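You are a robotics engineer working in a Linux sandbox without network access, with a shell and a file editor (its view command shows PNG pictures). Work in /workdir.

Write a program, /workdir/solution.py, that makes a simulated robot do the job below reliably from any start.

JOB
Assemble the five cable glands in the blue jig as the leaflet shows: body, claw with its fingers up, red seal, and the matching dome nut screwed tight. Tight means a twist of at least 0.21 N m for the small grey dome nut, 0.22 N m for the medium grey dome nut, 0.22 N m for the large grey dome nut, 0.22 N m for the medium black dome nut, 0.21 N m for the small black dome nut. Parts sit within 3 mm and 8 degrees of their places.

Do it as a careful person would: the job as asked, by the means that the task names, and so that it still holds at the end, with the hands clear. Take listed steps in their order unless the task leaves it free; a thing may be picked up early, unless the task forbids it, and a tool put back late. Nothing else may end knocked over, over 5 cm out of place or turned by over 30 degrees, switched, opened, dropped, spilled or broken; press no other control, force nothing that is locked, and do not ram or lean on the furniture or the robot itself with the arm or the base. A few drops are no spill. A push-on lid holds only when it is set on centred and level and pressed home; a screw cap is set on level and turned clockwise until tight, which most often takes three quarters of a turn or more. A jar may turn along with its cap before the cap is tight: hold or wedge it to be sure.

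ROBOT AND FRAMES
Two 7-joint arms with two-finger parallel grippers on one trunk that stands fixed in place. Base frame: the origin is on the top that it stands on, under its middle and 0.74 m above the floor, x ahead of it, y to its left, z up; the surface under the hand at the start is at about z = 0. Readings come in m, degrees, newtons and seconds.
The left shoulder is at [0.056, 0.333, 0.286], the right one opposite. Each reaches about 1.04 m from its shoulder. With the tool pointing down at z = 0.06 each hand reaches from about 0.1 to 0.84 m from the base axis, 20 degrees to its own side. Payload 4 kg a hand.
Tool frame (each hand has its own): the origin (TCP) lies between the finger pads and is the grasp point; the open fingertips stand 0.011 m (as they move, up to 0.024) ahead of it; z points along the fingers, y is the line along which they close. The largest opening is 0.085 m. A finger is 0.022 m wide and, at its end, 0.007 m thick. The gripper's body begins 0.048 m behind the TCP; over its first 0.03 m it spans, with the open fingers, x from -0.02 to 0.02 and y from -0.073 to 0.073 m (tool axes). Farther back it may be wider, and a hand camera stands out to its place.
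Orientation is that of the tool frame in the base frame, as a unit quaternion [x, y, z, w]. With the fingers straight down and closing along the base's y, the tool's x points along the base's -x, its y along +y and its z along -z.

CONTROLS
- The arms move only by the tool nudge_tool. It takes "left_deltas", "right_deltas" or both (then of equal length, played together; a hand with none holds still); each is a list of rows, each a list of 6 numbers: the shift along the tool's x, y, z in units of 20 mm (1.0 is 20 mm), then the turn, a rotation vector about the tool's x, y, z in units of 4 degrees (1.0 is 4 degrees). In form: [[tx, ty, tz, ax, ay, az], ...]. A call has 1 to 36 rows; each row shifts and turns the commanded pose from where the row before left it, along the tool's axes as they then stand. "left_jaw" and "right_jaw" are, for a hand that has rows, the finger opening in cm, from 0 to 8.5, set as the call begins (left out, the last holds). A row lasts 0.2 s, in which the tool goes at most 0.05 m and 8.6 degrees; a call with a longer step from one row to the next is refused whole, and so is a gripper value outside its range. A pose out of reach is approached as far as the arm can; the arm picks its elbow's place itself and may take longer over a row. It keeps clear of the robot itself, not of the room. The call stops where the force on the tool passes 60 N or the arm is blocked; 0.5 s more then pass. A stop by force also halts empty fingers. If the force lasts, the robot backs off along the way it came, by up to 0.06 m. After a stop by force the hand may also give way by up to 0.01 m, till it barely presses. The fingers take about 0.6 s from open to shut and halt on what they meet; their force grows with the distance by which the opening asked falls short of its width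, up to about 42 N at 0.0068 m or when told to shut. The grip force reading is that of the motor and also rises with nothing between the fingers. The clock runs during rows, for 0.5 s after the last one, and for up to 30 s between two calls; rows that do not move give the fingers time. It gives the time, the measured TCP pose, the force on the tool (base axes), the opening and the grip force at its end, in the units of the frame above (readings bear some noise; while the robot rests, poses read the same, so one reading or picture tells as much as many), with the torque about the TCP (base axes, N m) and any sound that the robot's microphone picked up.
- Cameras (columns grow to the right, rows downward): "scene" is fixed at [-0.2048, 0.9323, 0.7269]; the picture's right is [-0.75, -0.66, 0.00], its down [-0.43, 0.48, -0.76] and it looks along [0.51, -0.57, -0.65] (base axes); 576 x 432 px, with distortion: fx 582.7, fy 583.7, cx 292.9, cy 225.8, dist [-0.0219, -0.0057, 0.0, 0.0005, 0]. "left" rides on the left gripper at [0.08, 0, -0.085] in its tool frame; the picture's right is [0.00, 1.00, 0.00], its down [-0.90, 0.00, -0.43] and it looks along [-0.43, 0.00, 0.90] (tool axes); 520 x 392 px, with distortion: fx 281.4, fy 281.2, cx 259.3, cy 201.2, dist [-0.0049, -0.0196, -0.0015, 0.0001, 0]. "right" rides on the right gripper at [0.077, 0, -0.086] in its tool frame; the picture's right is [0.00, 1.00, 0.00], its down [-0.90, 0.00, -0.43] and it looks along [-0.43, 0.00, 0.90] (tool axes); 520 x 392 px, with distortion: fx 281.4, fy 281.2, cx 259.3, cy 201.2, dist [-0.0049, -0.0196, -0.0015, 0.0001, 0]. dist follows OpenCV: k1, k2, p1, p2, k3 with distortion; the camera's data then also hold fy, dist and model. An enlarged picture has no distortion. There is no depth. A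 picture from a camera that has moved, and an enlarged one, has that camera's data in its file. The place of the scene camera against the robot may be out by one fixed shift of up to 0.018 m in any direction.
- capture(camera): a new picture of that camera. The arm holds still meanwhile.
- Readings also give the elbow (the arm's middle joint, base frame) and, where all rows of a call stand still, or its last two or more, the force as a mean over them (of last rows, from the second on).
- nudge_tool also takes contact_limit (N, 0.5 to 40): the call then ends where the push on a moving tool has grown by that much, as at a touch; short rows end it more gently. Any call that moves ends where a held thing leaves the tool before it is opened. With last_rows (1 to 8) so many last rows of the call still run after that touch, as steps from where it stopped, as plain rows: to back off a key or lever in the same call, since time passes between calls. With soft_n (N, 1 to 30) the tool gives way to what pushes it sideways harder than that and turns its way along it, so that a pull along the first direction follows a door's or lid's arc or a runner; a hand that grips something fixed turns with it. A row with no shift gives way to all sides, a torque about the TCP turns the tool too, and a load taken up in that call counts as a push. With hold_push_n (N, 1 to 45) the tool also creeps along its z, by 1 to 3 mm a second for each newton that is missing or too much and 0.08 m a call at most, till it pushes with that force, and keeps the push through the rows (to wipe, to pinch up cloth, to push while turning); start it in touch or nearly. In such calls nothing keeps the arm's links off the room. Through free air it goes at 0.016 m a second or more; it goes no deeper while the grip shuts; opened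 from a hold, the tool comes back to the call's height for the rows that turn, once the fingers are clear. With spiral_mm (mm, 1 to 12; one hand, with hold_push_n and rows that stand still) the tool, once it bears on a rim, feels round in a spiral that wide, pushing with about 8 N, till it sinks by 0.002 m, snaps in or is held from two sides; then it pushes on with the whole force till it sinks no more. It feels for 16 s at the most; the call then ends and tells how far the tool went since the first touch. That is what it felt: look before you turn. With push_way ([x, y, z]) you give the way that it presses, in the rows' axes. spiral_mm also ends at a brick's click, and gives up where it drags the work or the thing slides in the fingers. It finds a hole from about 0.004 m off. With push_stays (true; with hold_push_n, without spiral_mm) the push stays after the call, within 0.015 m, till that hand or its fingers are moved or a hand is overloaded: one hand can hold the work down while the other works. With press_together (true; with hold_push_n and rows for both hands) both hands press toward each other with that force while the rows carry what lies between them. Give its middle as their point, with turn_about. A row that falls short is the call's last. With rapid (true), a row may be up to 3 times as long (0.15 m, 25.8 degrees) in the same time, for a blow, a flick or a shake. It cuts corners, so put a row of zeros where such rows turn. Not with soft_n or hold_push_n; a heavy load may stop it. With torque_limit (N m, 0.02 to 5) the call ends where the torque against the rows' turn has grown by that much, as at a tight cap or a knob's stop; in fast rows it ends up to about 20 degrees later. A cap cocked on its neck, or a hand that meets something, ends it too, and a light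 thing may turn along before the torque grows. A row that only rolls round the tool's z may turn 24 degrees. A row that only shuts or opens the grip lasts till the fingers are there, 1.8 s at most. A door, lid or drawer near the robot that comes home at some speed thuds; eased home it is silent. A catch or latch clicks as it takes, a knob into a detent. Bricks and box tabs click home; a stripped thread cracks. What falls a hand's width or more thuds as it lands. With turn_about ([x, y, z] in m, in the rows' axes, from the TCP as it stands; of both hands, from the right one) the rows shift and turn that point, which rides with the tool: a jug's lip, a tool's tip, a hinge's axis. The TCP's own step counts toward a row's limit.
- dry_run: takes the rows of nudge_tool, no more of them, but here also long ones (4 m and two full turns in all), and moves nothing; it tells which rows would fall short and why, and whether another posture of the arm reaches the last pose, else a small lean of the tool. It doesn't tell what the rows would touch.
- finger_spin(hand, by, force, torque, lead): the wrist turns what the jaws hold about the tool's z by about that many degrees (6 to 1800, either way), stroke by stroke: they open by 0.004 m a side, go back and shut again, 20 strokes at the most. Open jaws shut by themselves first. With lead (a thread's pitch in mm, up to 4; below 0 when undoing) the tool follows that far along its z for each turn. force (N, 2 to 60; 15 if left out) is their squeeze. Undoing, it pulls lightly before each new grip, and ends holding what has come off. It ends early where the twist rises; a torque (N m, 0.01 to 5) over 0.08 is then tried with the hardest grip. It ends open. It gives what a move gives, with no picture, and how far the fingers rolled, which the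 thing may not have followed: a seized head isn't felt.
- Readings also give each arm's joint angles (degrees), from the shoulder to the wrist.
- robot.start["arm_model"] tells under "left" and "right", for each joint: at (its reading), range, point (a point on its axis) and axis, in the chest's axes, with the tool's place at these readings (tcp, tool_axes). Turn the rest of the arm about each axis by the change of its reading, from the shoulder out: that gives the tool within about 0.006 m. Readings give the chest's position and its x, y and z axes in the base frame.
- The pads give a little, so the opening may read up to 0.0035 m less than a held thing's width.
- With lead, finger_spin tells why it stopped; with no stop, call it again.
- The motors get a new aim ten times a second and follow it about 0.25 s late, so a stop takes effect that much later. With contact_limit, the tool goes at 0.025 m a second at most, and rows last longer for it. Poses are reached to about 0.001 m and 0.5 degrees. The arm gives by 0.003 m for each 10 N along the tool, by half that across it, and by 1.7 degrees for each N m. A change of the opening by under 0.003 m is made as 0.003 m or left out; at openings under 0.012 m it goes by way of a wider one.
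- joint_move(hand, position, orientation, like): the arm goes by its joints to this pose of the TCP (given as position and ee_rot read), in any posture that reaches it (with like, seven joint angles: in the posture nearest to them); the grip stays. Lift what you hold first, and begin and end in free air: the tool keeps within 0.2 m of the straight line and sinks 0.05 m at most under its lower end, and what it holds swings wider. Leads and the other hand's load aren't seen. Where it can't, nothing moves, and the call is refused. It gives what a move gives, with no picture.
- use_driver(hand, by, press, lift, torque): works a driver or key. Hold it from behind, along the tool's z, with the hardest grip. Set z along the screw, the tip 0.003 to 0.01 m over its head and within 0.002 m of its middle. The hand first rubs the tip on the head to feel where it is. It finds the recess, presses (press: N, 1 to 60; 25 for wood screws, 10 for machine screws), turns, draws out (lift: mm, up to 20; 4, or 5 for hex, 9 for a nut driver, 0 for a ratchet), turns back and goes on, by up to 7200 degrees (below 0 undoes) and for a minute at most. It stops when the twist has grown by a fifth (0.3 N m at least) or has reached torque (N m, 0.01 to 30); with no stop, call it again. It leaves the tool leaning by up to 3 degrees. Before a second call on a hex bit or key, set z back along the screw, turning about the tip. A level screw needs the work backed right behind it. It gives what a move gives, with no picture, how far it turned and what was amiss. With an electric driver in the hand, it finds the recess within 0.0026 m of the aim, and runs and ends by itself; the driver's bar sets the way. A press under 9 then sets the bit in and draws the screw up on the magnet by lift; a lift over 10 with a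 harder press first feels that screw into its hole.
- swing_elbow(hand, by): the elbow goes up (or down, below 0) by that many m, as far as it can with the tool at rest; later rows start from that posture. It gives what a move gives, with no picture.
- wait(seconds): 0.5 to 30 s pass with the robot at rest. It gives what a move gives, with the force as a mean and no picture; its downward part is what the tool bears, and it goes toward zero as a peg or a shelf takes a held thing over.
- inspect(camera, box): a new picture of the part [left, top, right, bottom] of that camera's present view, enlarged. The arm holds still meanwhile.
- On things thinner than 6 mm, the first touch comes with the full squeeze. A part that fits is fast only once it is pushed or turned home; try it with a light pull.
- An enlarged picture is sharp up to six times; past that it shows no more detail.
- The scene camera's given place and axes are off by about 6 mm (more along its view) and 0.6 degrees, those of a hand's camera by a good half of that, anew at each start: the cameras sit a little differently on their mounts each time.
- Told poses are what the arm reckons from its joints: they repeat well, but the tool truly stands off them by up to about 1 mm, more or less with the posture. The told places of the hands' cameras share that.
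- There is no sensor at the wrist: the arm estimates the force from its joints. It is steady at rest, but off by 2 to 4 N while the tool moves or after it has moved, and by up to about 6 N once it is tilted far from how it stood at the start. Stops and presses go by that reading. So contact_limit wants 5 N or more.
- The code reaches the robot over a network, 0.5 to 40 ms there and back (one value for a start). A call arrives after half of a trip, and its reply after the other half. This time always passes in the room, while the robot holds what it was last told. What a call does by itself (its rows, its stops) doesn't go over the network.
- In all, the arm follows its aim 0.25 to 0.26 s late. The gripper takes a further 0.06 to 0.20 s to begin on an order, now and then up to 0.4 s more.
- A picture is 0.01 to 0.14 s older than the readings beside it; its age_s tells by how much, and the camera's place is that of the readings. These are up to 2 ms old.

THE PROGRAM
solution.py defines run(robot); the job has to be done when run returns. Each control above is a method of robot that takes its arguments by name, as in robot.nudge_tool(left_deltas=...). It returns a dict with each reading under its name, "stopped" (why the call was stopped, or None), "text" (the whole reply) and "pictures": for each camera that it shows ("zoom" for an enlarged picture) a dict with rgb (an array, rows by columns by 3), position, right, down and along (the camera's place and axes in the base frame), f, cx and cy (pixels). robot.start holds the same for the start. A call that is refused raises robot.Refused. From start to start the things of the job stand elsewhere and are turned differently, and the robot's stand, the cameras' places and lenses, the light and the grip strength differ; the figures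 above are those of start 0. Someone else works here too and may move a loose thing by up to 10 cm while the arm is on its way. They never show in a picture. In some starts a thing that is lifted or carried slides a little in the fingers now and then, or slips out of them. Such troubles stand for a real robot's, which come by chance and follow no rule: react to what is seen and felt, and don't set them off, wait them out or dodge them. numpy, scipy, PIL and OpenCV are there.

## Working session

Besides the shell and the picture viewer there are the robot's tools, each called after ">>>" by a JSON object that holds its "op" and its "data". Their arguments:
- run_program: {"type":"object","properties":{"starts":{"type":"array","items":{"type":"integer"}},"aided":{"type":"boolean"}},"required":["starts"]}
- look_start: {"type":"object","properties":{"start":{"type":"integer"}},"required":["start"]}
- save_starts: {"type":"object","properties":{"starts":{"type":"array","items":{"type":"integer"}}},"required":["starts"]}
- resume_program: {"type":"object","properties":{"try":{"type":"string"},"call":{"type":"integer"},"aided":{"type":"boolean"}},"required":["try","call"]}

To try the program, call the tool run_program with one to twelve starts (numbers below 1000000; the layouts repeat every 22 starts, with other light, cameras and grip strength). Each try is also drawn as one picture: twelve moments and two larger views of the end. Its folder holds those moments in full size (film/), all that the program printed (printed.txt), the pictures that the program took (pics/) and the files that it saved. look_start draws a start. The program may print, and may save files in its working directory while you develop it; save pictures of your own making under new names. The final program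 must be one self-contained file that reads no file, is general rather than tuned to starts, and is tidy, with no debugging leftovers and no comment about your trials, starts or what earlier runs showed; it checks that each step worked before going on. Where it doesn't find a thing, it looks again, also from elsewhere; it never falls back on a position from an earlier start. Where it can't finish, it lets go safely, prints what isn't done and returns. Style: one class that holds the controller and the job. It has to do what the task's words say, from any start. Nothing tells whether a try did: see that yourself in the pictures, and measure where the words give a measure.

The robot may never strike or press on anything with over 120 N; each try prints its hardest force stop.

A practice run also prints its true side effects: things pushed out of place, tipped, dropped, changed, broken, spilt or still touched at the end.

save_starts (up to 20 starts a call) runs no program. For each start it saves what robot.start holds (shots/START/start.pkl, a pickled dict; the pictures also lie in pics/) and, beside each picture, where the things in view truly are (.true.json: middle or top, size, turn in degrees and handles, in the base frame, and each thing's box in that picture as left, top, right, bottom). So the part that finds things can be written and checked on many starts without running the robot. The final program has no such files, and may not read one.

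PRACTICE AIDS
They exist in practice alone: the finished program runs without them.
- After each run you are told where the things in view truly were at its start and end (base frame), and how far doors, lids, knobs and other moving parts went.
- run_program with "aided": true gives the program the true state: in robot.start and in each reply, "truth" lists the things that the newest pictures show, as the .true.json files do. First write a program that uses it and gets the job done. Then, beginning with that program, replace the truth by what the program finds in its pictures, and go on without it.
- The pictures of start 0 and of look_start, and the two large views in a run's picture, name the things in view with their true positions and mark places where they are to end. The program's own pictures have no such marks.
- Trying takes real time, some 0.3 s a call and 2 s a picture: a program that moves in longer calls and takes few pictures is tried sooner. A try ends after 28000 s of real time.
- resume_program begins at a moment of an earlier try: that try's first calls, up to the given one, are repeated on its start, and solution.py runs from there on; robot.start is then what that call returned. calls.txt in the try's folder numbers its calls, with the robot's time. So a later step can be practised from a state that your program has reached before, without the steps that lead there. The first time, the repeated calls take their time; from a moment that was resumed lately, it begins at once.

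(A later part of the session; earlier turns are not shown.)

```bash
cd /workdir && sed -n 240,412p src/f_job.py; tail -n 8 src/f_job.py; cat build.sh final.py note.py exp.py x2.py sm.sh
```

```text
            grasps = [grasp_of(part, flat + angle, lean, 0.0105 * high) for angle, high in zip(angles, on_corners)]
            poses = [tool_pose(grasp, part.centre, part.turn) for grasp in grasps]
            for gap, penalty in ((0.014, 0), (0.01, 0.4), (0.006, 1.5)):
                cost = self.strain(poses, width + gap, [part], slanting=True) + penalty + (lean / 20) ** 2 + 4 * on_corners
                for i in np.argsort(cost)[:3]:
                    if np.isfinite(cost[i]):
                        onward = self.plan_seat(part, grasps[i], pocket)[0] if pocket and abs(lean) <= 20 else np.inf
                        options.append(SimpleNamespace(cost=cost[i] + min(onward, 8), grasp=grasps[i], width=width,
                                                       opening=width + gap, direct=onward < 8))
        best = min(options, key=lambda option: option.cost, default=None)
        self.note("  plan", best and ("%.2f" % best.cost, round(best.opening - width, 3), best.direct, round(upright_lean(best.grasp))))
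        return best

    def plan_rescue(self, part):
        """The best way to take a part in any attitude so that it can be turned toward upright, or None."""
        axis = part.turn[:, 2]
        yaws = np.degrees(np.arctan2(axis[1], axis[0])) + np.add.outer([0, 180], [0, 15, -15, 30, -30, 90]).ravel()
        if abs(axis[2]) > 0.85:
            yaws = heading_of(part.turn) + 90 + np.arange(0, 360, 60 if part.kind in HEXAGONAL else 20)
        options = []
        for height, depth in product((0.0135, 0.005, 0.024), (0.006, 0.003, 0.001)):
            for yaw, lean in product(yaws, range(-60, 61, 10) if height < HEIGHT[part.kind] - 0.002 else ()):
                grasp, width = loose_grasp(part, yaw, lean, height, depth)
                pose = tool_pose(grasp, part.centre, part.turn)
                remaining = max(upright_lean(grasp) - 65, -upright_lean(grasp) - 45, 0)
                cost = (remaining / 5 + (lean / 40) ** 2 + 15 * abs(grasp[1][1, 2])
                        + 400 * (0.006 - depth) + (height != 0.0135))
                if width > 0.008 and (pose[0] + hand_hull(width)[:, :3] @ pose[1].T)[:, 2].min() > 0.0015:
                    options.append(SimpleNamespace(cost=cost, grasp=grasp, width=width, pose=pose))
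        best = None
        for gap, penalty in ((0.014, 0), (0.007, 1.5)) if options else ():
            opening = 2 * girth(part) * (1.155 if part.kind in HEXAGONAL and abs(axis[2]) <= 0.85 else 1) + gap
            cost = self.strain([option.pose for option in options], opening, slanting=True)
            cost += [option.cost + penalty for option in options]
            if cost.min() < (best.cost if best else np.inf):
                option = options[int(cost.argmin())]
                best = SimpleNamespace(cost=cost.min(), grasp=option.grasp, width=option.width, opening=opening)
        self.note("  rescue", best and ("%.2f" % best.cost, round(best.width, 4), round(best.opening, 3), round(upright_lean(best.grasp)), best.grasp[0].round(3).tolist()))
        return best

    def plan_rest(self, part):
        """Tool pose that puts the held part on a free spot of the table, as near upright as it can be."""
        xs, ys = np.meshgrid(np.arange(-0.22, 0.2, 0.03), np.arange(-0.3, 0.25, 0.03))
        spots = self.jig.centre + np.c_[xs.ravel(), ys.ravel(), 0 * xs.ravel()] @ self.jig.turn.T
        room = self.clearance(spots + 0.004 * UP, np.tile(np.eye(3), (len(spots), 1, 1)), np.zeros((1, 4)), table=False)
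        reach = np.linalg.norm((spots - SHOULDER)[:, :2], axis=1)
        effort = 3 * np.linalg.norm(spots - self.aim[0], axis=1) + 60 * np.maximum(0.06 - room, 0) + 20 * np.maximum(0.28 - reach, 0)
        choice = [i for i in np.argsort(effort)[:40] if room[i] > girth(part) + 0.008]
        points = part.grasp[0] + skin(part.kind, part.size) @ part.grasp[1].T
        middle = part.grasp[0] + HEIGHT[part.kind] / 2 * part.grasp[1][:, 2]
        upright = upright_lean(part.grasp)
        for lean in sorted([np.clip(upright, -75, 75), *range(-75, 76, 5)], key=lambda lean: abs(wrap(lean - upright))) if choice else ():
            down = -facing(0, lean)[2]
            height = max((points @ down).max(), (hand_hull(part.width)[:, :3] @ down).max() + 0.002)
            turns = [facing(yaw, lean) for yaw in range(0, 360, 20)]
            poses = [(spots[i] - turn @ middle * [1, 1, 0] + height * UP, turn) for i in choice for turn in turns]
            cost = self.strain(poses, part.width + 0.01) + np.repeat(effort[choice], len(turns))
            for i in np.argsort(cost)[:6]:
                if np.isfinite(cost[i]) and self.route(poses[i][0] + self.carry_height() * UP, poses[i][1]) is not None:
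                    self.note("  set down", poses[i][0], "tilt", round(wrap(lean - upright)), "lean %.0f" % lean, "%.1f" % cost[i])
                    return poses[i]
        return None

    # ---- picking and placing

    def lower(self, position, slow):
        """Goes down to a position, the last stretch slowly and watching for a touch. Returns the height left."""
        if self.aim[0][2] > position[2] + slow + 0.002:
            if self.move(position + slow * UP):
                return self.aim[0][2] - position[2]
        self.move(position, step=0.004, contact_limit=TOUCH)
        self.note("  lower", "left %.1f" % ((self.pose()[0][2] - position[2]) * 1000), (self.pose()[0] - position)[:2] * 1000, self.state["left_contact_force"], self.state["stopped"])
        return self.pose()[0][2] - position[2] if self.state["stopped"] else 0.0

    def feel_in(self):
        """Feels round with the held part on a rim until it sinks in."""
        before = self.pose()[0]  # DEV
        self.follow([], hold_push_n=TOUCH, spiral_mm=3, push_way=(-self.aim[1][2]).tolist())
        self.aim = self.pose()
        self.note("  feel", (self.aim[0] - before) * 1000, self.state["left_contact_force"], self.state["stopped"], self.state["text"][:300])

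    def rise(self, height=HOVER):
        return self.move(self.aim[0] + height * UP, step=0.02)

    def pick(self, part, plan):
        """Grips a part if it is still where it was seen. Returns whether it is held."""
        position, turn = tool_pose(plan.grasp, part.centre, part.turn)
        hover = position + HOVER * way_back(turn)
        if self.fly(hover, turn):
            return False
        self.grip(plan.opening)
        if any(part is other for other in self.parts):
            view = self.view_of(part, self.things())
            centre, _, score = fit([view], outline_of(part), part.centre, part.turn, level_freedoms(part, 0.005))
            self.note("  hover", "%.2f" % score, (centre - part.centre) @ turn[:, :2] * 1000, "off", self.off)
            if score < 0.4 or np.linalg.norm(centre - part.centre) > 0.0022 + 0.003 * np.hypot(*turn[:2, 2]):
                self.mislay(part)
                return False
        held = self.lower(position, HOVER) < 0.002 and self.take_hold(part, plan.width)
        if not held:
            self.grip(plan.opening)
        if self.move(hover, step=0.02) and held and self.track() is None or not held:
            self.mislay(part)
        return self.held is part

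    def take_hold(self, part, width):
        """Shuts the fingers on a part and notes how it shows between them. Returns whether it is held."""
        for further in (0, 0.0035, 0.007, 0.0105):
            self.grip(width - SQUEEZE[part.kind] - further)
            if self.state["left_gripper_force"] > FIRM:
                break
        view = self.view_of(part, self.things())
        position, turn = view.tool
        askew = np.cross(part.turn[:, 2], turn[:, 1]) * -(part.turn[:, 2] @ turn[:, 1])
        middle = middle_of(part) - turn[:, 1] * ((middle_of(part) - position) @ turn[:, 1])
        part.turn = spin(askew) @ part.turn
        part.centre = middle - HEIGHT[part.kind] / 2 * part.turn[:, 2]
        freedoms = level_freedoms(part, 0.003, 6 if tilt_of(part.turn) < 5 else 30)
        centre, rotation, score = fit([view], outline_of(part), part.centre, part.turn, freedoms)
        self.note("  grip", "%.1f" % ((self.state["left_grip_width"] - width) * 1000), self.state["left_gripper_force"], "%.2f" % score, (centre - part.centre) @ turn[:, :2] * 1000)
        self.dump("grip", view, part, fitted=(centre, rotation, score))
        loose = any(part is stray for stray in self.strays)
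        as_expected = abs(self.state["left_grip_width"] - width) < (0.012 if loose else 0.003) and score > (0.15 if loose else 0.3)
        if not as_expected or self.state["left_gripper_force"] < FIRM:
            return False
        part.trace = traced(view, outline_of(part, 0.0005), centre, rotation)
        part.look = turn.T @ (centre - position), turn.T @ rotation
        part.grasp = part.look[0] + turn.T @ (part.centre - centre) * [1, 0, 1], part.look[1]
        part.width, part.slid = max(width, self.state["left_grip_width"]), 0.0
        self.parts, self.held = without(self.parts, part), part
        return True

    def track(self, others=()):
        """Looks how far the held part has slid in the fingers and allows for that. Returns None where it is gone."""
        part = self.held
        position, turn = self.pose()
        part.centre, part.turn = position + turn @ part.look[0], turn @ part.look[1]
        if self.state["left_grip_width"] < self.opening + 0.0008:
            return None
        view = self.view_of(part, others)
        position, turn = view.tool
        part.centre, part.turn = position + turn @ part.look[0], turn @ part.look[1]
        self.dump("track", view, part, others=[(o.kind, o.size, o.centre, o.turn) for o in others])
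        pitch = swing(turn[:, 1], 25, position + turn[:, 2] * (fingertip(part.width) - 0.004) - part.centre)
        across, along = shift(turn[:, 0], 0.006), shift(turn[:, 2], 0.007)
        roll = [swing(part.turn[:, 2], 25)] * (part.kind == "body")
        nearby = np.array([across, along, pitch] + roll) * 0.08
        best = fit([view], lambda eye: part.trace, part.centre, part.turn, nearby)
        for sweep in ([along] + roll, [along, pitch] + roll, [across, along, pitch]):
            if best[2] < (0.85 if roll else 0.7):
                centre, rotation, _ = fit([view], lambda eye: part.trace, part.centre, part.turn, sweep)
                other = fit([view], lambda eye: part.trace, centre, rotation, nearby)
                best = other if other[2] > best[2] + 0.05 else best
        centre, rotation, score = best
        slide = np.linalg.norm(centre - part.centre + skin(part.kind, part.size) @ (rotation - part.turn).T, axis=1).max()
        self.note("  track", "%.2f" % score, "%.1f" % (slide * 1000), "off", self.off, *([(centre - part.centre) @ turn * 1000, Rotation.from_matrix(rotation @ part.turn.T).as_rotvec(degrees=True) @ turn, "w %.1f" % ((self.state["left_grip_width"] - part.width) * 1000)] if slide > 0.001 or score < 0.5 else []))
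        if score < 0.4:
            slide = 0.005
        elif slide < 0.0005:
            slide = 0.0
        else:
            look = turn.T @ (centre - position), turn.T @ rotation
            part.grasp, part.look = (part.grasp[0] + look[0] - part.look[0], look[1]), look
        part.centre, part.turn, part.slid = position + turn @ part.grasp[0], turn @ part.grasp[1], part.slid + slide
        return slide

    def carry_height(self):
        tops = [part.centre[2] + HEIGHT[part.kind] for pocket in self.pockets for part in pocket.stack]
        return max([HEIGHT["body"]] + tops) + 0.012

    def route(self, position, turn):
        """Poses that take the held part to a pose, low over the other things, or None."""
        hull = self.hull()
            undone = list(self.undone())
        print("Not done: " + "; ".join(undone) + "." if undone else "All five glands are assembled and tight.")

    def let_go(self):
        """Lowers a held part until it rests on something, and opens the fingers."""
        if self.held:
            self.lower(self.aim[0] * [1, 1, 0], 0.08)
            self.release()
#!/bin/sh
cd /workdir; cat src/[a-f]_*.py note.py ${1:-exp.py} > solution.py; python3 -c "import ast;ast.parse(open('solution.py').read())"
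"""Builds the stripped solution.py."""
import glob, re, ast
lines = "".join(open(f).read() for f in sorted(glob.glob("/workdir/src/[a-f]_*.py"))).split("\n")
kept = [l for l in lines if not re.match(r"\s*self\.(note|dump)\(", l) and not l.rstrip().endswith("# DEV")]
text = "\n".join(kept).rstrip("\n") + "\n\n\ndef run(robot):\n    GlandAssembler(robot).assemble()\n"
ast.parse(text)
open("/workdir/solution.py", "w").write(text)


    def note(self, *items):
        with open("log.txt", "a") as f:
            print("%.0f" % self.state["t"], *[np.round(i, 4 if i.size and np.abs(i).max() < 0.9 and i.size > 3 else 2 if i.size and np.abs(i).max() > 0.9 else 3).tolist() if isinstance(i, (np.ndarray, np.floating)) else i for i in items], file=f)

    def dump(self, tag, view, part, **more):
        import pickle
        if view is None or not hasattr(view, "picture"):
            return
        keep = lambda t: SimpleNamespace(kind=t.kind, size=t.size, black=t.black, centre=t.centre.copy(), turn=t.turn.copy())
        picture = dict(view.picture)
        picture["rgb"] = cv2.imencode(".png", np.asarray(picture["rgb"], np.uint8))[1]
        with open("views.pkl", "ab") as f:
            pickle.dump(dict(tag=tag, t=self.state["t"], part=dict(vars(part)), picture=picture, error=self.camera_error, state={k: v for k, v in self.state.items() if k.startswith("left")},
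                             things=[keep(t) for t in self.things()], jig=self.jig, mount=self.mount, truth=getattr(self, "truth", None), boards=self.boards, clutter=self.clutter, **more), f)


class Spy:
    def __init__(self, robot):
        self.robot, self.truth = robot, None

    def __getattr__(self, name):
        return getattr(self.robot, name)

    def inspect(self, **k):
        r = self.robot.inspect(**k)
        self.truth = r.get("truth")
        return r


class Logged(GlandAssembler):
    truth = property(lambda self: self.robot.truth)


def run(robot):
    Logged(Spy(robot)).assemble()


class Spy:
    def __init__(self, robot):
        self.robot, self.truth = robot, None

    def __getattr__(self, name):
        return getattr(self.robot, name)

    def inspect(self, **k):
        r = self.robot.inspect(**k)
        self.truth = r.get("truth")
        return r


class Dropper(GlandAssembler):
    truth = property(lambda self: self.robot.truth)

    def tighten(self, pocket):
        return True

    def insert(self, pocket):
        part, key = self.held, (id(pocket), self.held.kind)
        if key in self.dropped or self.rng.random() > 0.45:
            if key not in self.dropped and self.rng.random() < 0.5:
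                a = self.rng.uniform(0, 6.3); e = self.rng.uniform(0.0012, 0.0025) * np.array([np.cos(a), np.sin(a), 0])
                part.grasp = part.grasp[0] + e, part.grasp[1]
                self.note("ERROR", part.kind, part.size, e * 1000)
            self.dropped.add(key)
            return super().insert(pocket)
        self.dropped.add(key)
        for _ in range(60):
            spot = part.centre + (pocket.centre - part.centre) * self.rng.uniform(0.2, 1.05)
            turn = facing(yaw_of(self.aim[1]) + self.rng.uniform(-30, 30), self.rng.choice([-1, 1]) * self.rng.uniform(15, 50))
            position = spot * [1, 1, 0] + (self.carry_height() + 0.012) * UP - turn @ part.grasp[0]
            if np.isfinite(self.strain([(position, turn)], part.width + 0.02)[0]):
                self.carry(position, turn)
                self.track()
                self.grip(part.width + 0.012)
                self.note("DROP", part.kind, part.size, part.black, spot[:2])
                return self.mislay(part)
        return super().insert(pocket)

    def advance(self, pocket):
        if self.state["t"] > 2300:
            pocket.tries = TRIES
            return
        super().advance(pocket)

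    def recover(self, part):
        super().recover(part)
        if not any(part is stray for stray in self.strays) and not any(part is thing for thing in self.things()):
            self.note("GAVE UP", part.kind, part.size)
            for pocket in self.pockets:
                if takes(pocket, part):
                    pocket.tries = TRIES
                    break


def run(robot):
    job = Dropper(Spy(robot))
    job.dropped, job.rng = set(), np.random.default_rng(int(1e4 * sum(robot.start["left_position"])))
    job.assemble()
#!/bin/sh
for d in runs/$1_start*; do echo "$(basename $d): tight $(grep -c 'TIGHT.*True$' $d/log.txt) fail $(grep -c 'STEP.*False$' $d/log.txt) setdown $(grep -c 'set down' $d/log.txt) mislaid $(grep -c MISLAID $d/log.txt) slips $(grep -c 'left the tool' $d/log.txt) rescue $(grep -c rescue $d/log.txt) t $(tail -1 $d/log.txt | cut -d' ' -f1)"; done
```

```bash
cd /workdir && ls; ls runs | tail -30; diff src_028/f_job.py src/f_job.py | sed -n 1,200p
```

```text
b41.sh
base.py
build.sh
cam4.npy
dev.py
dumps.py
e1.py
e10.py
e11.py
e12.py
e13.py
e14.py
e15.py
e16.py
e17.py
e18.py
e19.py
e2.py
e20.py
e21.py
e22.py
e23.py
e24.py
e25.py
e26.py
e27.py
e28.py
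e29.py
e3.py
e30.py
e31.py
e32.py
e33.py
e34.py
e35.py
e36.py
e37.py
e38.py
e39.py
e4.py
e40.py
e41.py
e42.py
e43.py
e44.py
e45.py
e46.py
e47.py
e48.py
e49.py
e5.py
e50.py
e6.py
e7.py
e8.py
e9.py
ed.py
ev.py
exp.py
final.py
jigs.json
lg.py
mock.py
mont.py
note.py
pairs.py
pics
pl.py
reach.py
reach2.py
runs
scenecams.pkl
shots
sm.sh
solution.py
src
src_020
src_021
src_022
src_024
src_026
src_027
src_028
src_028pre
src_029
start0
sub.py
t1.py
t2.py
t3.py
t4.py
t5.py
t6.py
t7.py
t8.py
t9.py
vis.py
x1.py
x2.py
024_start38
025_start29
026_start22
026_start26
026_start27
026_start28
027_start26
027_start27
027_start28
027_start31
028_start40
028_start41
028_start42
028_start43
028_start44
028_start45
028_start46
028_start47
029_start48
029_start49
029_start50
029_start51
029_start52
029_start53
029_start54
029_start55
029_start56
029_start57
029_start58
029_start59
54a55,69
>     def look_closely(self, part):
>         """Puts what a close picture shows in the place of a known part. Returns the view and the parts in it."""
>         near = self.face(part.centre + 0.01 * UP, 0.21, slant=5)
>         self.parts = without(self.parts, part)
>         view = self.picture(part.centre, 0.1) if near else None
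>         seen = self.notice(view) if near else []
>         self.note("look", part.kind, part.size, part.centre[:2], " ".join(f"{p.kind}{p.size}{'b' * p.black}:{p.score:.2f}" for p in seen), near and "slant %.0f" % np.degrees(np.arccos(unit(view.eye - part.centre)[2])))
>         return view, seen
> 
>     def surplus(self):
>         """The known loose parts of which there are more than the pockets need, so that some may be misjudged."""
>         known = [sort_of(part) for part in self.parts]
>         needed = [sort for pocket in self.pockets for sort in needs_of(pocket)]
>         return [part for part in self.parts if known.count(sort_of(part)) > needed.count(sort_of(part))]
> 
58c73
<             return (part.kind, part.size, part.black) == (wanted.kind, wanted.size, wanted.black)
---
>             return sort_of(part) == sort_of(wanted)
62a78,80
>             for part in self.surplus():
>                 if not any(map(suits, self.parts)):
>                     self.look_closely(part)
67,71c85,86
<                 near = self.face(likely.centre + 0.01 * UP, 0.21, slant=5)
<                 self.parts, wanted.centre = without(self.parts, likely), likely.centre
<                 view = self.picture(likely.centre, 0.1) if near else None
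<                 seen = self.notice(view) if near else []
<                 self.note("look", wanted.kind, wanted.size, likely.centre[:2], " ".join(f"{p.kind}{p.size}{'b' * p.black}:{p.score:.2f}" for p in seen), near and "slant %.0f" % np.degrees(np.arccos(unit(view.eye - likely.centre)[2])))
---
>                 wanted.centre = likely.centre
>                 view, seen = self.look_closely(likely)
179c194
<                       if self.takes(pocket, part) and np.linalg.norm((pocket.centre - point)[:2]) < 0.04]
---
>                       if takes(pocket, part) and np.linalg.norm((pocket.centre - point)[:2]) < 0.04]
370c385,386
<         nearby = np.array([across, along, pitch] + [swing(part.turn[:, 2], 20)] * (part.kind == "body")) * 0.08
---
>         roll = [swing(part.turn[:, 2], 25)] * (part.kind == "body")
>         nearby = np.array([across, along, pitch] + roll) * 0.08
372,373c388,389
<         for sweep in ([along], [along, pitch], [across, along, pitch]):
<             if best[2] < 0.7:
---
>         for sweep in ([along] + roll, [along, pitch] + roll, [across, along, pitch]):
>             if best[2] < (0.85 if roll else 0.7):
544c560
<         while stops < 2 and turned < 2 * TRAVEL:
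---
>         for _ in range(2 * TRAVEL // sweep):
547,548c563,564
<             options = {"hold_push_n": 5} if turned < 180 else {}
<             step = 4 if stops else 8 if turned + sweep > TRAVEL - 180 or turned < 180 else 16
---
>             options = {"hold_push_n": 5} if turned < 170 else {}
>             step = 4 if stops else 8 if options or turned + sweep > TRAVEL - 180 else 16
552c568
<             stops = stops + 1 if stopped else 0
---
>             stops = stops + 1 if "torque" in (stopped or "") else 0
554,555d569
<             if options:
<                 self.aim = self.pose()
556a571,572
>             if options or stopped:
>                 self.aim = self.pose()
558,560c574,575
<             if stops < 2:
<                 self.follow(swept(end, start, 22))
<                 self.aim = (self.aim[0] + self.pose()[0]) / 2, self.aim[1]
---
>             if stops == 2 or self.follow(swept(end, start, 22)):
>                 break
567,571d581
<     def takes(self, pocket, part):
<         """Whether a part is what the pocket needs next."""
<         return (pocket.size, KINDS[len(pocket.stack):][:1]) == (part.size, (part.kind,)) and (
<             part.kind not in HEXAGONAL or part.black == pocket.black)
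< 
588c598
<             seats = [(pocket.centre + height * UP, pocket.stack) for pocket in self.pockets if self.takes(pocket, part)]
---
>             seats = [(pocket.centre + height * UP, pocket.stack) for pocket in self.pockets if takes(pocket, part)]
616,618c626,627
<             kind = KINDS[len(pocket.stack)]
<             wanted = SimpleNamespace(kind=kind, size=pocket.size, black=pocket.black and kind in HEXAGONAL,
<                                      centre=pocket.centre, turn=np.eye(3))
---
>             kind, size, black = needs_of(pocket)[0]
>             wanted = SimpleNamespace(kind=kind, size=size, black=black, centre=pocket.centre, turn=np.eye(3))
```

```bash
cd /workdir && for s in 50 57; do echo == $s; grep -n -E "stroke|turn |TIGHT" runs/029_start$s/log.txt | cut -c1-170 | awk '/stroke/{n++} n<=5' | head -70; done
```

```text
== 50
294:567   stroke (np.float64(2.088725900923375), 0, np.float64(89.97668877397666), 180)
296:583   turn 180 w 0.1 z 0.1 [-0.04, 1.21] [-3.1, 4.5, 3.0] 0.12 None
297:592   turn 360 w 0.5 z -0.1 [-0.14, 1.61] [-2.9, 5.0, 1.0] 0.02 None
298:601   turn 540 w 0.1 z 0.1 [-0.14, 1.81] [-2.3, 5.5, -0.3] 0.09 None
299:611   turn 720 w 0.1 z -0.3 [-0.04, 1.91] [-3.4, 6.1, 0.7] 0.02 None
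300:620   turn 900 w 0.1 z 0.2 [0.16, 1.81] [-0.9, 5.0, -0.5] 0.15 None
301:628   turn 1080 w 0.1 z 0.3 [-0.14, 1.71] [-3.1, 6.4, -0.7] -0.02 None
302:638   turn 1260 w 0.1 z 0.2 [-0.04, 1.81] [-2.7, 6.4, -1.0] -0.08 None
303:649   turn 1440 w 0.1 z 0.2 [-0.34, 1.71] [-3.9, 5.4, 0.8] 0.24 None
304:656   turn 1462 w 0.1 z -1.1 [-0.54, -1.09] [-0.9, 0.8, -0.2] 0.03 stopped in row 4 (left hand): the torque
305:661   turn 1465 w 0.1 z 0.1 [-0.835, -0.091] [-0.4, 0.1, -0.5] 0.08 stopped in row 3 (left hand): the torque
307:663 TIGHT 2 False True
322:683   stroke (np.float64(2.151846427681896), 0, np.float64(104.97668877397672), 180)
324:698   turn 180 w 0.0 z 0.1 [-0.26, 1.75] [-2.0, 1.4, 5.6] 0.1 None
325:708   turn 360 w 0.0 z 0.0 [-0.46, 2.85] [-4.1, 7.6, -1.0] 0.03 None
326:716   turn 540 w 0.0 z -0.0 [-0.56, 3.05] [-4.7, 7.1, -1.7] 0.0 None
327:726   turn 720 w 0.0 z -0.3 [-0.56, 2.65] [-4.9, 8.9, 0.0] 0.07 None
328:735   turn 900 w 0.0 z -0.0 [-0.66, 3.15] [-4.5, 8.2, -1.0] 0.12 None
329:744   turn 1080 w 0.0 z -0.1 [-0.66, 3.05] [-4.8, 8.7, -0.2] 0.17 None
330:754   turn 1260 w 0.0 z -0.2 [-0.26, 2.65] [-4.9, 8.8, 0.0] 0.04 None
331:764   turn 1440 w 0.0 z 0.0 [-0.46, 2.85] [-4.2, 9.2, -2.4] 0.08 None
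332:772   turn 1461 w 0.0 z -1.5 [-0.16, -1.75] [0.1, 2.0, -0.1] 0.07 stopped in row 4 (left hand): the torque
333:777   turn 1473 w 0.0 z -0.1 [-0.557, -0.052] [-1.0, 0.1, -1.1] 0.05 stopped in row 4 (left hand): the torque
335:779 TIGHT 1 False True
350:801   stroke (np.float64(3.5025491585712754), -12, np.float64(59.976688773976704), 120)
352:813   turn 120 w 0.0 z -0.1 [-0.66, 1.74] [-0.2, 6.4, 5.7] 0.15 None
353:823   turn 239 w 0.0 z -1.0 [-1.09, 2.22] [-2.7, 11.3, 5.1] -0.05 None
354:834   turn 360 w 4.0 z -1.1 [-0.54, 1.45] [-3.8, 15.1, 0.1] -0.04 None
355:844   turn 480 w 1.3 z 0.5 [3.27, -3.94] [-3.4, 4.7, 6.2] -0.02 None
356:855   turn 600 w 0.0 z -1.2 [3.76, -3.85] [-3.0, 4.4, 1.3] 0.18 None
357:867   turn 720 w 0.0 z -1.5 [3.63, -3.46] [-3.9, 5.3, -0.7] -0.02 None
358:881   turn 840 w 0.0 z -1.8 [4.53, -3.66] [-4.1, 4.7, 0.9] 0.19 None
359:891   turn 960 w 4.8 z -1.1 [7.22, -4.77] [-3.5, 3.2, 1.1] 0.14 None
360:901   turn 1079 w 0.0 z -0.5 [3.7, -2.98] [-8.0, 9.3, 5.2] 0.31 None
361:912   turn 1200 w -8.0 z -1.8 [11.35, -6.75] [0.0, 0.6, 0.2] 0.11 None
362:921   turn 1320 w -8.0 z -1.6 [11.72, -7.86] [-0.5, 1.2, 0.1] 0.01 None
363:931   turn 1440 w -8.0 z -1.5 [12.84, -7.96] [-0.4, 0.7, 0.8] 0.21 None
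364:941   turn 1560 w -8.0 z -1.8 [14.14, -8.16] [-0.3, 0.5, -0.4] 0.06 None
365:951   turn 1680 w -8.0 z -1.5 [14.61, -8.57] [0.8, 0.7, 1.0] 0.1 None
366:960   turn 1800 w -8.0 z -1.8 [16.22, -9.57] [-1.1, 1.4, 0.4] -0.05 None
367:970   turn 1920 w -8.0 z -1.8 [17.21, -9.87] [-0.1, -0.2, -0.4] 0.08 None
368:980   turn 2040 w -8.0 z -1.4 [18.42, -10.87] [-0.7, 2.0, -0.2] 0.07 None
369:990   turn 2159 w -8.0 z -1.9 [19.9, -11.08] [-0.8, 0.5, -0.2] -0.08 None
370:1001   turn 2279 w -8.0 z -2.0 [20.2, -11.38] [-0.5, 1.0, 0.9] 0.08 None
371:1011   turn 2399 w -8.0 z -1.9 [21.1, -11.58] [-1.1, 0.1, -1.7] -0.04 None
372:1020   turn 2519 w -8.0 z -1.8 [21.9, -12.18] [-0.4, 0.9, 0.0] 0.11 None
373:1030   turn 2639 w -8.0 z -2.3 [23.2, -12.78] [-0.7, 1.0, -1.4] 0.06 None
374:1040   turn 2759 w -8.0 z -2.1 [24.09, -13.59] [0.1, 0.1, 0.0] 0.13 None
375:1050   turn 2879 w -8.0 z -2.1 [25.58, -13.39] [-0.3, 1.4, 0.1] -0.07 None
377:1056 TIGHT 1 True False
690:2141   stroke (np.float64(2.052845650331037), 0, np.float64(164.97668877397672), 180)
692:2159   turn 180 w 0.2 z 0.1 [0.41, 1.21] [0.6, 2.7, 6.6] -0.01 None
693:2168   turn 360 w 0.2 z -1.4 [-0.29, 1.41] [-1.3, 5.4, 0.3] 0.07 None
694:2177   turn 539 w -0.2 z -1.8 [-0.09, 1.01] [0.2, 4.2, 1.0] 0.1 None
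695:2186   turn 720 w 0.2 z -2.1 [0.01, 1.61] [-0.6, 2.8, -0.2] 0.04 None
696:2194   turn 900 w 0.2 z -1.5 [-0.29, 1.21] [-0.5, 4.5, -0.6] -0.05 None
697:2203   turn 1080 w 0.2 z -1.6 [-0.19, 1.01] [-0.2, 5.6, -0.3] 0.01 None
698:2212   turn 1260 w -0.2 z -1.2 [-0.29, 1.21] [-1.5, 2.6, -0.6] 0.08 None
699:2224   turn 1440 w -0.2 z -1.4 [0.81, 1.21] [4.3, 5.2, 0.1] 0.14 None
700:2233   turn 1482 w -0.2 z -1.9 [-0.29, 1.41] [-0.5, 0.8, 0.2] -0.05 stopped in row 7 (left hand): the torque
701:2238   turn 1487 w 0.2 z -0.1 [0.309, 0.111] [-0.3, -0.5, 0.0] 0.01 stopped in row 3 (left hand): the torque
703:2241 TIGHT 0 False True
718:2272   stroke (np.float64(3.240297138685076), -12, np.float64(-315.02331122602334), 120)
720:2284   turn 120 w -0.2 z 0.1 [-0.263, 0.503] [-0.6, 4.1, 2.8] -0.04 None
721:2294   turn 240 w 0.6 z -1.9 [-1.47, 0.7] [-2.8, 4.4, 5.5] 0.1 None
722:2306   turn 360 w 0.2 z -0.7 [0.053, -0.393] [-6.3, 1.0, 2.5] 0.12 None
723:2316   turn 480 w 1.0 z -1.0 [0.65, -2.49] [-6.4, -2.3, 0.8] 0.14 None
724:2328   turn 600 w 0.2 z -0.1 [0.72, -2.7] [-7.7, -2.6, 5.6] 0.16 None
725:2338   turn 720 w -0.2 z 0.2 [1.42, -2.2] [-8.9, -2.6, 6.4] 0.05 None
726:2349   turn 791 w 0.6 z -0.2 [3.93, -2.15] [-0.6, 0.0, 0.3] 0.1 stopped in row 11 (left hand): the torqu
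== 57
283:507   stroke (np.float64(3.3551258088803944), -12, np.float64(-270.0112146799594), 120)
285:518   turn 120 w 0.0 z -0.2 [0.7, 0.186] [-1.4, 0.4, 2.8] -0.01 None
286:528   turn 240 w 0.0 z 0.8 [0.686, -0.039] [0.5, -1.7, 4.8] 0.02 None
287:538   turn 360 w 0.0 z -1.1 [0.99, 0.27] [-3.0, -2.9, 1.7] -0.11 None
288:549   turn 480 w 0.0 z -1.5 [1.28, 0.24] [-3.4, -1.6, 0.4] -0.1 None
289:559   turn 599 w 0.0 z -0.8 [1.46, 0.22] [-2.2, -1.9, 1.7] 0.08 None
290:569   turn 720 w 0.0 z -0.8 [1.78, -0.05] [-4.9, -2.2, 2.6] 0.09 None
291:580   turn 839 w 0.0 z -0.6 [2.35, 0.01] [-4.1, -3.8, 2.8] 0.09 None
292:590   turn 959 w 6.3 z -0.5 [6.96, -2.78] [2.7, -10.1, 2.1] 0.15 None
293:600   turn 1079 w 0.0 z -0.7 [1.25, 0.2] [-10.1, -0.2, 4.2] 0.07 None
294:610   turn 1199 w 0.0 z -0.2 [0.95, 0.6] [-12.7, 0.0, 6.5] 0.15 None
295:621   turn 1318 w 0.0 z 0.0 [1.84, 0.37] [-12.6, -2.0, 6.3] -0.06 None
296:631   turn 1438 w 0.0 z -0.3 [2.44, 0.17] [-10.9, -3.0, 5.8] 0.13 None
297:642   turn 1558 w 0.0 z -0.5 [3.04, -0.03] [-13.0, -5.4, 6.6] -0.01 None
298:653   turn 1679 w 0.0 z -0.6 [3.84, -0.91] [-11.9, -8.3, 8.1] 0.05 None
299:663   turn 1799 w 0.0 z -1.6 [3.94, -0.62] [-13.6, -7.4, 4.0] 0.19 None
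300:674   turn 1919 w 0.0 z -2.0 [4.64, -1.32] [-13.7, -9.1, 4.7] 0.13 None
301:684   turn 2009 w 0.4 z -0.8 [6.32, -0.54] [1.1, 0.3, 2.1] 0.0 stopped in row 13 (left hand): the torqu
302:690   turn 2012 w 0.0 z -0.4 [0.465, 0.45] [-0.3, -1.3, 0.1] 0.04 stopped in row 3 (left hand): the torque
304:692 TIGHT 2 False True
319:711   stroke (np.float64(2.127408845122696), 0, np.float64(104.98878532004062), 180)
321:726   turn 180 w 0.0 z -0.6 [1.23, -0.11] [2.0, -1.6, 3.3] -0.03 None
322:735   turn 360 w 0.0 z 0.4 [1.33, -0.11] [7.0, -2.1, 1.0] 0.14 None
323:745   turn 539 w 0.0 z 0.2 [1.53, -0.51] [4.0, -2.9, -0.2] -0.05 None
324:754   turn 720 w 0.0 z 0.1 [1.43, -0.71] [5.0, -1.4, 1.2] 0.0 None
325:763   turn 900 w 0.0 z 0.4 [1.33, -0.71] [5.4, -2.3, 0.4] 0.1 None
326:772   turn 1079 w 0.0 z 0.1 [1.23, -0.41] [4.8, -1.4, -0.9] -0.1 None
327:781   turn 1260 w 0.0 z 0.2 [1.63, -0.51] [5.6, -3.1, 0.1] 0.13 None
328:792   turn 1439 w 0.0 z 0.1 [1.63, -0.51] [4.8, -2.1, -0.6] 0.11 None
329:799   turn 1473 w 0.0 z 0.2 [1.03, 0.99] [-0.2, -0.4, 0.4] 0.17 stopped in row 5 (left hand): the torque
330:803   turn 1476 w 0.0 z 0.4 [0.53, 0.39] [0.2, -1.1, -0.4] -0.03 stopped in row 3 (left hand): the torque
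332:806 TIGHT 1 False True
347:824   stroke (np.float64(4.597518301374621), -18, np.float64(74.98878532004062), 120)
349:835   turn 120 w 0.0 z 0.1 [1.04, 0.64] [1.2, 1.8, 6.4] -0.05 None
350:845   turn 240 w 0.0 z -1.5 [0.63, 0.93] [4.0, 0.6, 4.7] 0.04 None
351:856   turn 361 w 0.0 z -1.1 [0.47, 1.07] [3.4, 5.8, 1.4] -0.06 None
352:866   turn 480 w 0.0 z -1.3 [1.35, 0.35] [2.8, 2.0, 1.3] 0.07 None
353:876   turn 600 w 0.0 z -0.8 [1.76, -0.04] [1.0, -0.5, 0.4] 0.08 None
354:886   turn 721 w 0.0 z -1.0 [2.57, 0.17] [-1.9, -3.1, 1.7] 0.01 None
355:896   turn 840 w 0.0 z -1.7 [2.75, -0.35] [-2.0, -2.0, 0.5] 0.17 None
356:905   turn 960 w 0.0 z -1.2 [2.95, -0.35] [-3.3, -5.5, 1.7] 0.15 None
357:915   turn 1080 w 0.0 z -1.3 [2.93, -0.56] [-3.6, -6.0, 0.9] 0.08 None
358:926   turn 1200 w 0.0 z -1.3 [3.65, -0.75] [-5.1, -7.6, 1.4] 0.18 None
359:936   turn 1320 w 0.0 z -1.9 [4.15, -1.45] [-4.6, -12.6, 2.7] 0.14 None
360:948   turn 1440 w 0.0 z -1.3 [5.02, -1.98] [-5.6, -15.0, 3.0] 0.23 None
361:956   turn 1474 w 0.0 z -0.7 [6.06, 3.37] [-0.6, -1.0, 1.2] -0.12 stopped in row 6 (left hand): the torque
362:961   turn 1478 w 0.0 z 0.9 [0.378, -0.21] [0.1, -0.8, 0.3] 0.07 stopped in row 3 (left hand): the torque
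364:963 TIGHT 1 True True
379:982   stroke (np.float64(2.0536907620459752), 0, np.float64(119.98878532004063), 180)
381:996   turn 180 w 0.1 z 0.0 [0.81, -0.9] [1.5, -1.4, 3.3] 0.04 None
382:1004   turn 361 w 0.1 z 1.0 [1.21, 0.3] [1.9, -1.5, -0.6] 0.08 None
383:1012   turn 541 w 0.1 z 1.2 [0.81, -0.801] [3.0, -3.7, 1.1] 0.12 None
384:1021   turn 721 w 0.1 z 1.5 [1.31, -0.5] [2.9, -2.3, -0.6] 0.01 None
385:1030   turn 901 w 0.1 z 0.6 [1.01, -0.7] [2.2, -3.5, 0.5] 0.19 None
386:1038   turn 1080 w 0.1 z 1.0 [1.01, -0.6] [2.7, -1.4, 0.1] 0.09 None
387:1047   turn 1260 w 0.1 z 1.0 [1.01, -0.0] [2.5, -3.3, 0.1] 0.04 None
388:1058   turn 1440 w 0.1 z 0.7 [1.21, -0.7] [3.3, -1.1, -0.7] -0.01 None
389:1065   turn 1477 w 0.1 z 0.5 [0.51, 0.499] [-0.5, 0.2, -0.6] -0.11 stopped in row 6 (left hand): the torque
390:1070   turn 1484 w -0.1 z 0.8 [0.51, -0.101] [-0.3, -1.1, -1.1] 0.06 stopped in row 3 (left hand): the torque
392:1072 TIGHT 0 False True
407:1091   stroke (np.float64(4.534208992721407), -18, np.float64(44.98878532004065), 120)
409:1102   turn 120 w -0.1 z 0.0 [0.856, 0.519] [4.0, 0.6, 6.6] 0.06 None
410:1113   turn 240 w 0.1 z -1.8 [0.9, 0.7] [6.4, 4.8, 5.6] 0.1 None
411:1123   turn 360 w 0.1 z -1.2 [0.15, 1.62] [6.5, 9.9, 0.3] 0.23 None
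412:1134   turn 480 w 0.1 z -1.6 [0.12, 1.41] [4.6, 9.4, 0.5] 0.11 None
413:1144   turn 600 w 0.1 z -1.2 [0.52, 0.91] [3.1, 9.2, 1.2] 0.12 None
414:1154   turn 720 w 0.1 z -1.6 [0.31, 1.01] [2.6, 9.8, 1.8] 0.01 None
415:1165   turn 840 w 0.6 z -1.5 [1.01, -0.09] [0.3, 10.7, 1.2] 0.09 None
416:1176   turn 960 w 0.6 z -1.1 [1.02, -0.39] [-0.6, 9.3, 3.8] 0.17 None
417:1186   turn 1080 w 2.5 z -1.2 [1.84, -3.39] [-3.0, 2.7, 0.4] 0.1 None
```

```bash
cd /workdir && grep -h "stroke" runs/028_*/log.txt runs/029_start{48,49,52,54,55,56,58,59}/log.txt | sed 's/np.float64//g' | awk '{print $4,$6}' | sort | uniq -c; grep -n -i -E "force|60" runs/029_start55/calls.txt | head; head -5 runs/029_start55/calls.txt; ls runs/029_start55
```

```text
     20 -12, 120)
      1 -12, 180)
     59 0, 180)
60:60 82.7 s inspect
160:160 236.9 s inspect
172:172 260.7 s nudge_tool
260:260 390.9 s nudge_tool
324:324 460.3 s nudge_tool
360:360 502.1 s nudge_tool
421:421 600.4 s nudge_tool
422:422 604.1 s nudge_tool
423:423 605.5 s nudge_tool
424:424 609.2 s nudge_tool
1 1.1 s wait
2 1.1 s capture
3 4.1 s joint_move
4 12.9 s joint_move
5 13.0 s capture
calls.txt
film
film.png
log.txt
pics
printed.txt
solution.py
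views.pkl
```

```bash
cd /workdir && grep -n -m3 MISLAID runs/029_start53/log.txt; n=$(grep -n -m1 MISLAID runs/029_start53/log.txt | cut -d: -f1); sed -n "$((n-22)),$((n+50))p" runs/029_start53/log.txt | sed 's/np.float64//g' | cut -c1-220; cat e39.py; cat dumps.py
```

```text
66:158   MISLAID body 0 [0.292, 0.548, 0.006] None
73:189   MISLAID body 0 [0.295, 0.548, 0.056] stopped in row 3 (left hand): the held thing left the tool; the commanded pose is now the measured one
80:222   MISLAID body 0 [0.293, 0.548, 0.055] stopped in row 3 (left hand): the held thing left the tool; the commanded pose is now the measured one
126   carry 0 1 13 gap 0.012
130   track 0.87 0.0 off [-1.25, 0.17, -0.37]
130   aside 20
130   refine pocket 0.80 [0.323, 0.129] off [-0.92, -0.05, -0.47]
133   lower left 0.0 [0.018, 0.153] [-1.0, -0.6, 0.4] None
133   track 0.82 0.1 off [-0.058, 0.266, 0.094]
136   seated body 1 0.79 [0.003, 0.35] tilt 0.0 0.79
136 STEP body 1 True True
138 look body 0 [0.37, 0.178] body0:0.91 slant 2
138   refine body 0.91 [0.103, 0.07] off [0.425, 0.552, -0.028]
138   plan ('0.31', 0.014, np.True_, 0)
141   hover 0.73 [-0.039, -0.078] off [0.442, 0.037, 0.553]
144   lower left -0.7 [-0.062, 0.278] [-0.2, -1.5, 1.8] None
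145   grip -0.8 21.4 0.63 [-0.183, -0.055]
147   carry 0 1 14 gap 0.012
150   track 0.88 0.1 off [-0.847, -0.212, 0.461]
150   aside 6
150   refine pocket 0.78 [-0.43, -0.354] off [-0.752, -0.054, 0.534]
154   lower left 15.0 [0.038, 0.763] [-0.3, -0.4, 1.9] stopped in row 4 (left hand): the force on the tool changed by as much as was asked; the commanded pose now lies on the row's line, as far along as the tool got
156   seated body 0 0.21 [1.26, -1.61] tilt 8.9 0.22
156 STEP body 0 False True
158   seated body 0 0.18 [1.9, -0.63] tilt 14.5 0.21
158   MISLAID body 0 [0.292, 0.548, 0.006] None
160   close [([0.276, 0.556, 0.015], 92, 0.51), ([0.305, 0.545, 0.042], 100, 0.41), ([0.249, 0.544, 0.016], 106, 0.38)]
168   close [([0.278, 0.556, 0.026], 88, 0.69), ([0.304, 0.542, 0.032], 107, 0.32), ([0.252, 0.552, 0.043], 111, 0.25)]
168   pinned [0.278, 0.556, 0.026] tilt 88 0.69 low 9.2
168   rescue ('1.54', 0.033, 0.052, 58, [-0.011, -0.0, 0.025])
187   lower left -0.2 [-0.405, -0.061] [0.5, 0.5, 0.6] None
188   grip 7.5 26.9 0.76 [0.523, -0.144]
189   MISLAID body 0 [0.295, 0.548, 0.056] stopped in row 3 (left hand): the held thing left the tool; the commanded pose is now the measured one
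192   close [([0.278, 0.556, 0.02], 86, 0.65), ([0.299, 0.543, 0.015], 96, 0.48), ([0.25, 0.543, 0.016], 110, 0.43)]
200   close [([0.279, 0.556, 0.025], 88, 0.69), ([0.3, 0.543, 0.019], 96, 0.44), ([0.221, 0.551, 0.011], 53, 0.29)]
200   pinned [0.279, 0.556, 0.025] tilt 88 0.69 low 9.0
200   rescue ('1.48', 0.033, 0.052, 58, [-0.011, -0.0, 0.025])
220   lower left -0.2 [0.042, -0.475] [-0.7, -0.9, -0.2] None
221   grip 6.1 27.2 0.78 [-0.28, -0.155]
222   MISLAID body 0 [0.293, 0.548, 0.055] stopped in row 3 (left hand): the held thing left the tool; the commanded pose is now the measured one
224   close [([0.278, 0.556, 0.021], 88, 0.61), ([0.3, 0.543, 0.021], 91, 0.55), ([0.251, 0.543, 0.016], 108, 0.42)]
232   close [([0.279, 0.556, 0.026], 90, 0.7), ([0.299, 0.543, 0.019], 91, 0.4), ([0.221, 0.552, 0.011], 53, 0.29)]
232   pinned [0.279, 0.556, 0.026] tilt 90 0.70 low 9.0
232   rescue ('1.59', 0.033, 0.052, 60, [-0.012, 0.0, 0.024])
251   lower left -0.4 [-0.648, -0.509] [-0.4, -0.7, -0.3] None
252   grip 6.1 26.9 0.71 [-0.348, 0.122]
253   MISLAID body 0 [0.292, 0.548, 0.056] stopped in row 3 (left hand): the held thing left the tool; the commanded pose is now the measured one
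255   close [([0.276, 0.556, 0.018], 95, 0.5), ([0.299, 0.541, 0.016], 94, 0.47), ([0.25, 0.544, 0.017], 109, 0.4)]
263   close [([0.278, 0.556, 0.026], 92, 0.66), ([0.299, 0.542, 0.018], 93, 0.38), ([0.252, 0.544, 0.014], 103, 0.33)]
263   pinned [0.278, 0.556, 0.026] tilt 92 0.66 low 9.0
263   rescue ('1.51', 0.033, 0.052, 62, [-0.012, 0.0, 0.024])
282   lower left -0.1 [-0.541, 0.206] [0.4, -0.6, 0.4] None
283   grip 7.5 26.7 0.73 [-0.699, 0.125]
284   MISLAID body 0 [0.293, 0.547, 0.056] stopped in row 3 (left hand): the held thing left the tool; the commanded pose is now the measured one
286   close [([0.275, 0.557, 0.018], 97, 0.59), ([0.305, 0.543, 0.039], 92, 0.46), ([0.251, 0.544, 0.02], 112, 0.4)]
295   close [([0.278, 0.556, 0.026], 93, 0.67), ([0.304, 0.543, 0.033], 93, 0.4), ([0.303, 0.541, 0.021], 67, 0.29)]
295   pinned [0.278, 0.556, 0.026] tilt 93 0.67 low 8.7
295   rescue ('1.53', 0.033, 0.052, 63, [-0.012, 0.0, 0.024])
312   lower left 0.2 [-0.277, 0.053] [-0.4, -0.4, 0.1] None
313   grip 7.1 26.9 0.57 [-1.75, 0.13]
314   MISLAID body 0 [0.291, 0.548, 0.056] stopped in row 3 (left hand): the held thing left the tool; the commanded pose is now the measured one
317   close [([0.276, 0.557, 0.018], 96, 0.47), ([0.305, 0.544, 0.04], 95, 0.43), ([0.251, 0.55, 0.047], 112, 0.35)]
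325   close [([0.278, 0.556, 0.027], 92, 0.66), ([0.304, 0.543, 0.034], 96, 0.39), ([0.275, 0.545, 0.022], 88, 0.26)]
325   pinned [0.278, 0.556, 0.027] tilt 92 0.66 low 9.4
325   rescue ('1.55', 0.033, 0.052, 62, [-0.012, 0.0, 0.024])
343   lower left -0.4 [0.286, 0.054] [-1.1, -1.2, 0.1] None
344   grip 7.1 26.8 0.73 [0.65, -0.05]
345   MISLAID body 0 [0.293, 0.547, 0.057] stopped in row 3 (left hand): the held thing left the tool; the commanded pose is now the measured one
347   close [([0.274, 0.558, 0.015], 98, 0.57), ([0.305, 0.544, 0.041], 91, 0.47), ([0.249, 0.544, 0.015], 111, 0.45)]
355   close [([0.278, 0.556, 0.026], 91, 0.69), ([0.303, 0.544, 0.034], 92, 0.4), ([0.303, 0.542, 0.022], 66, 0.3)]
355   pinned [0.278, 0.556, 0.026] tilt 91 0.69 low 9.5
355   rescue ('1.55', 0.033, 0.052, 61, [-0.012, -0.0, 0.024])
373   lower left -0.1 [-0.863, -0.17] [-0.2, -0.5, 1.9] None
374   grip 5.8 26.9 0.73 [0.559, 0.062]
375   MISLAID body 0 [0.292, 0.548, 0.052] stopped in row 3 (left hand): the held thing left the tool; the commanded pose is now the measured one
378   close [([0.298, 0.542, 0.016], 91, 0.52), ([0.274, 0.558, 0.014], 100, 0.45), ([0.249, 0.544, 0.015], 111, 0.44)]
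from dumps import *
import time
# replay the last close view of each pin_down: refit best pose, plan rescue, plan rest
for run in sys.argv[1:]:
    seen=[]; D=load(run,('close',))
    for a,d in zip(D,D[1:]):
        if not d.best or d.n!=a.n+1 or not a.best: continue
        c,r,s=d.best[0]
        if s<0.5 or tilt_of(r)<20 or any(np.linalg.norm(c-o)<0.01 for o in seen): continue
        seen.append(c); p=NS(**d.part); V=[]
        for x in (a,d):
            g=ctl(x); V.append(g.unexplained_view(p,c,0.07))
        c2,r2,s2=fit_freely(V,p,c,r,V[-1].eye); p.centre,p.turn=c2,r2
        t0=time.time(); plan=g.plan_rescue(p); out='none'
        if plan:
            p.grasp,p.width=plan.grasp,plan.width; g.aim=tool_pose(p.grasp,c2,r2); N=[]; g.note=lambda *a:N.append(a); rest=g.plan_rest(p)
            out='cost %.1f pick lean %.0f skew %.2f L %.0f -> %s'%(plan.cost,np.degrees(np.arctan2(-g.aim[1][2,0]*-1,-g.aim[1][2,2])),plan.grasp[1][1,2],upright_lean(plan.grasp),N and N[0][2:5])
        print(run[-2:],'%4.0f'%d.t,p.kind,p.size,'b'*p.black,c2.round(3),'tilt %.0f'%tilt_of(r2),'%.2f->%.2f'%(s,s2),out,'%.1fs'%(time.time()-t0),flush=True)
from dev import *
import pickle
NS=SimpleNamespace
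def load(run,tags=None):
    out=[]
    if not os.path.exists(f'/workdir/runs/{run}/views.pkl'): return out
    with open(f'/workdir/runs/{run}/views.pkl','rb') as f:
        while True:
            try: d=pickle.load(f)
            except EOFError: break
            d=NS(**d); d.run=run
            if tags is None or getattr(d,'tag',None) in tags: out.append(d)
    return out
def pic(d):
    p=dict(d.picture); p['rgb']=cv2.imdecode(p['rgb'],1); return p
def ctl(d):
    g=GlandAssembler.__new__(GlandAssembler); g.state=dict(d.state,t=d.t); g.jig=d.jig; g.boards=d.boards; g.clutter=d.clutter; g.camera_error=d.error
    g.note=lambda *a:None; g.dump=lambda *a,**k:None; g.held=None
    g.pockets=[t for t in d.things if t.kind=='pocket']; 
    for k in g.pockets: k.stack=[]
    g.parts=[]
    for t in d.things:
        if t.kind=='pocket': continue
        k=[k for k in g.pockets if np.linalg.norm((k.centre-t.centre)[:2])<0.006 and t.centre[2]>0.003]
        (k[0].stack if k else g.parts).append(t)
    P,R=g.pose(); c=make_camera(d.picture,d.error); m=getattr(d,'mount',None) or NS(eye=R.T@(c.eye-P),axes=c.axes@R); g.__class__=type('G',(GlandAssembler,),dict(mount=m)); g.mountings=[]; g.first_places=[t.centre for t in d.things if t.kind!="pocket"]; g.aim=(P,R)
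    g.picture=lambda *a,**k: g.viewed(pic(d))
    return g
def tile(ims,cols,f='/tmp/m.png',s=1):
    ims=[cv2.resize(np.asarray(i,'u1'),None,fx=s,fy=s,interpolation=cv2.INTER_AREA) for i in ims]
    while len(ims)%cols: ims.append(ims[0]*0)
    Image.fromarray(np.vstack([np.hstack(ims[i:i+cols]) for i in range(0,len(ims),cols)])).save(f)
def label(im,text):
    im=np.ascontiguousarray(im); cv2.putText(im,text,(3,18),0,0.6,(0,0,0),4); cv2.putText(im,text,(3,18),0,0.6,(255,255,0),1); return im
```

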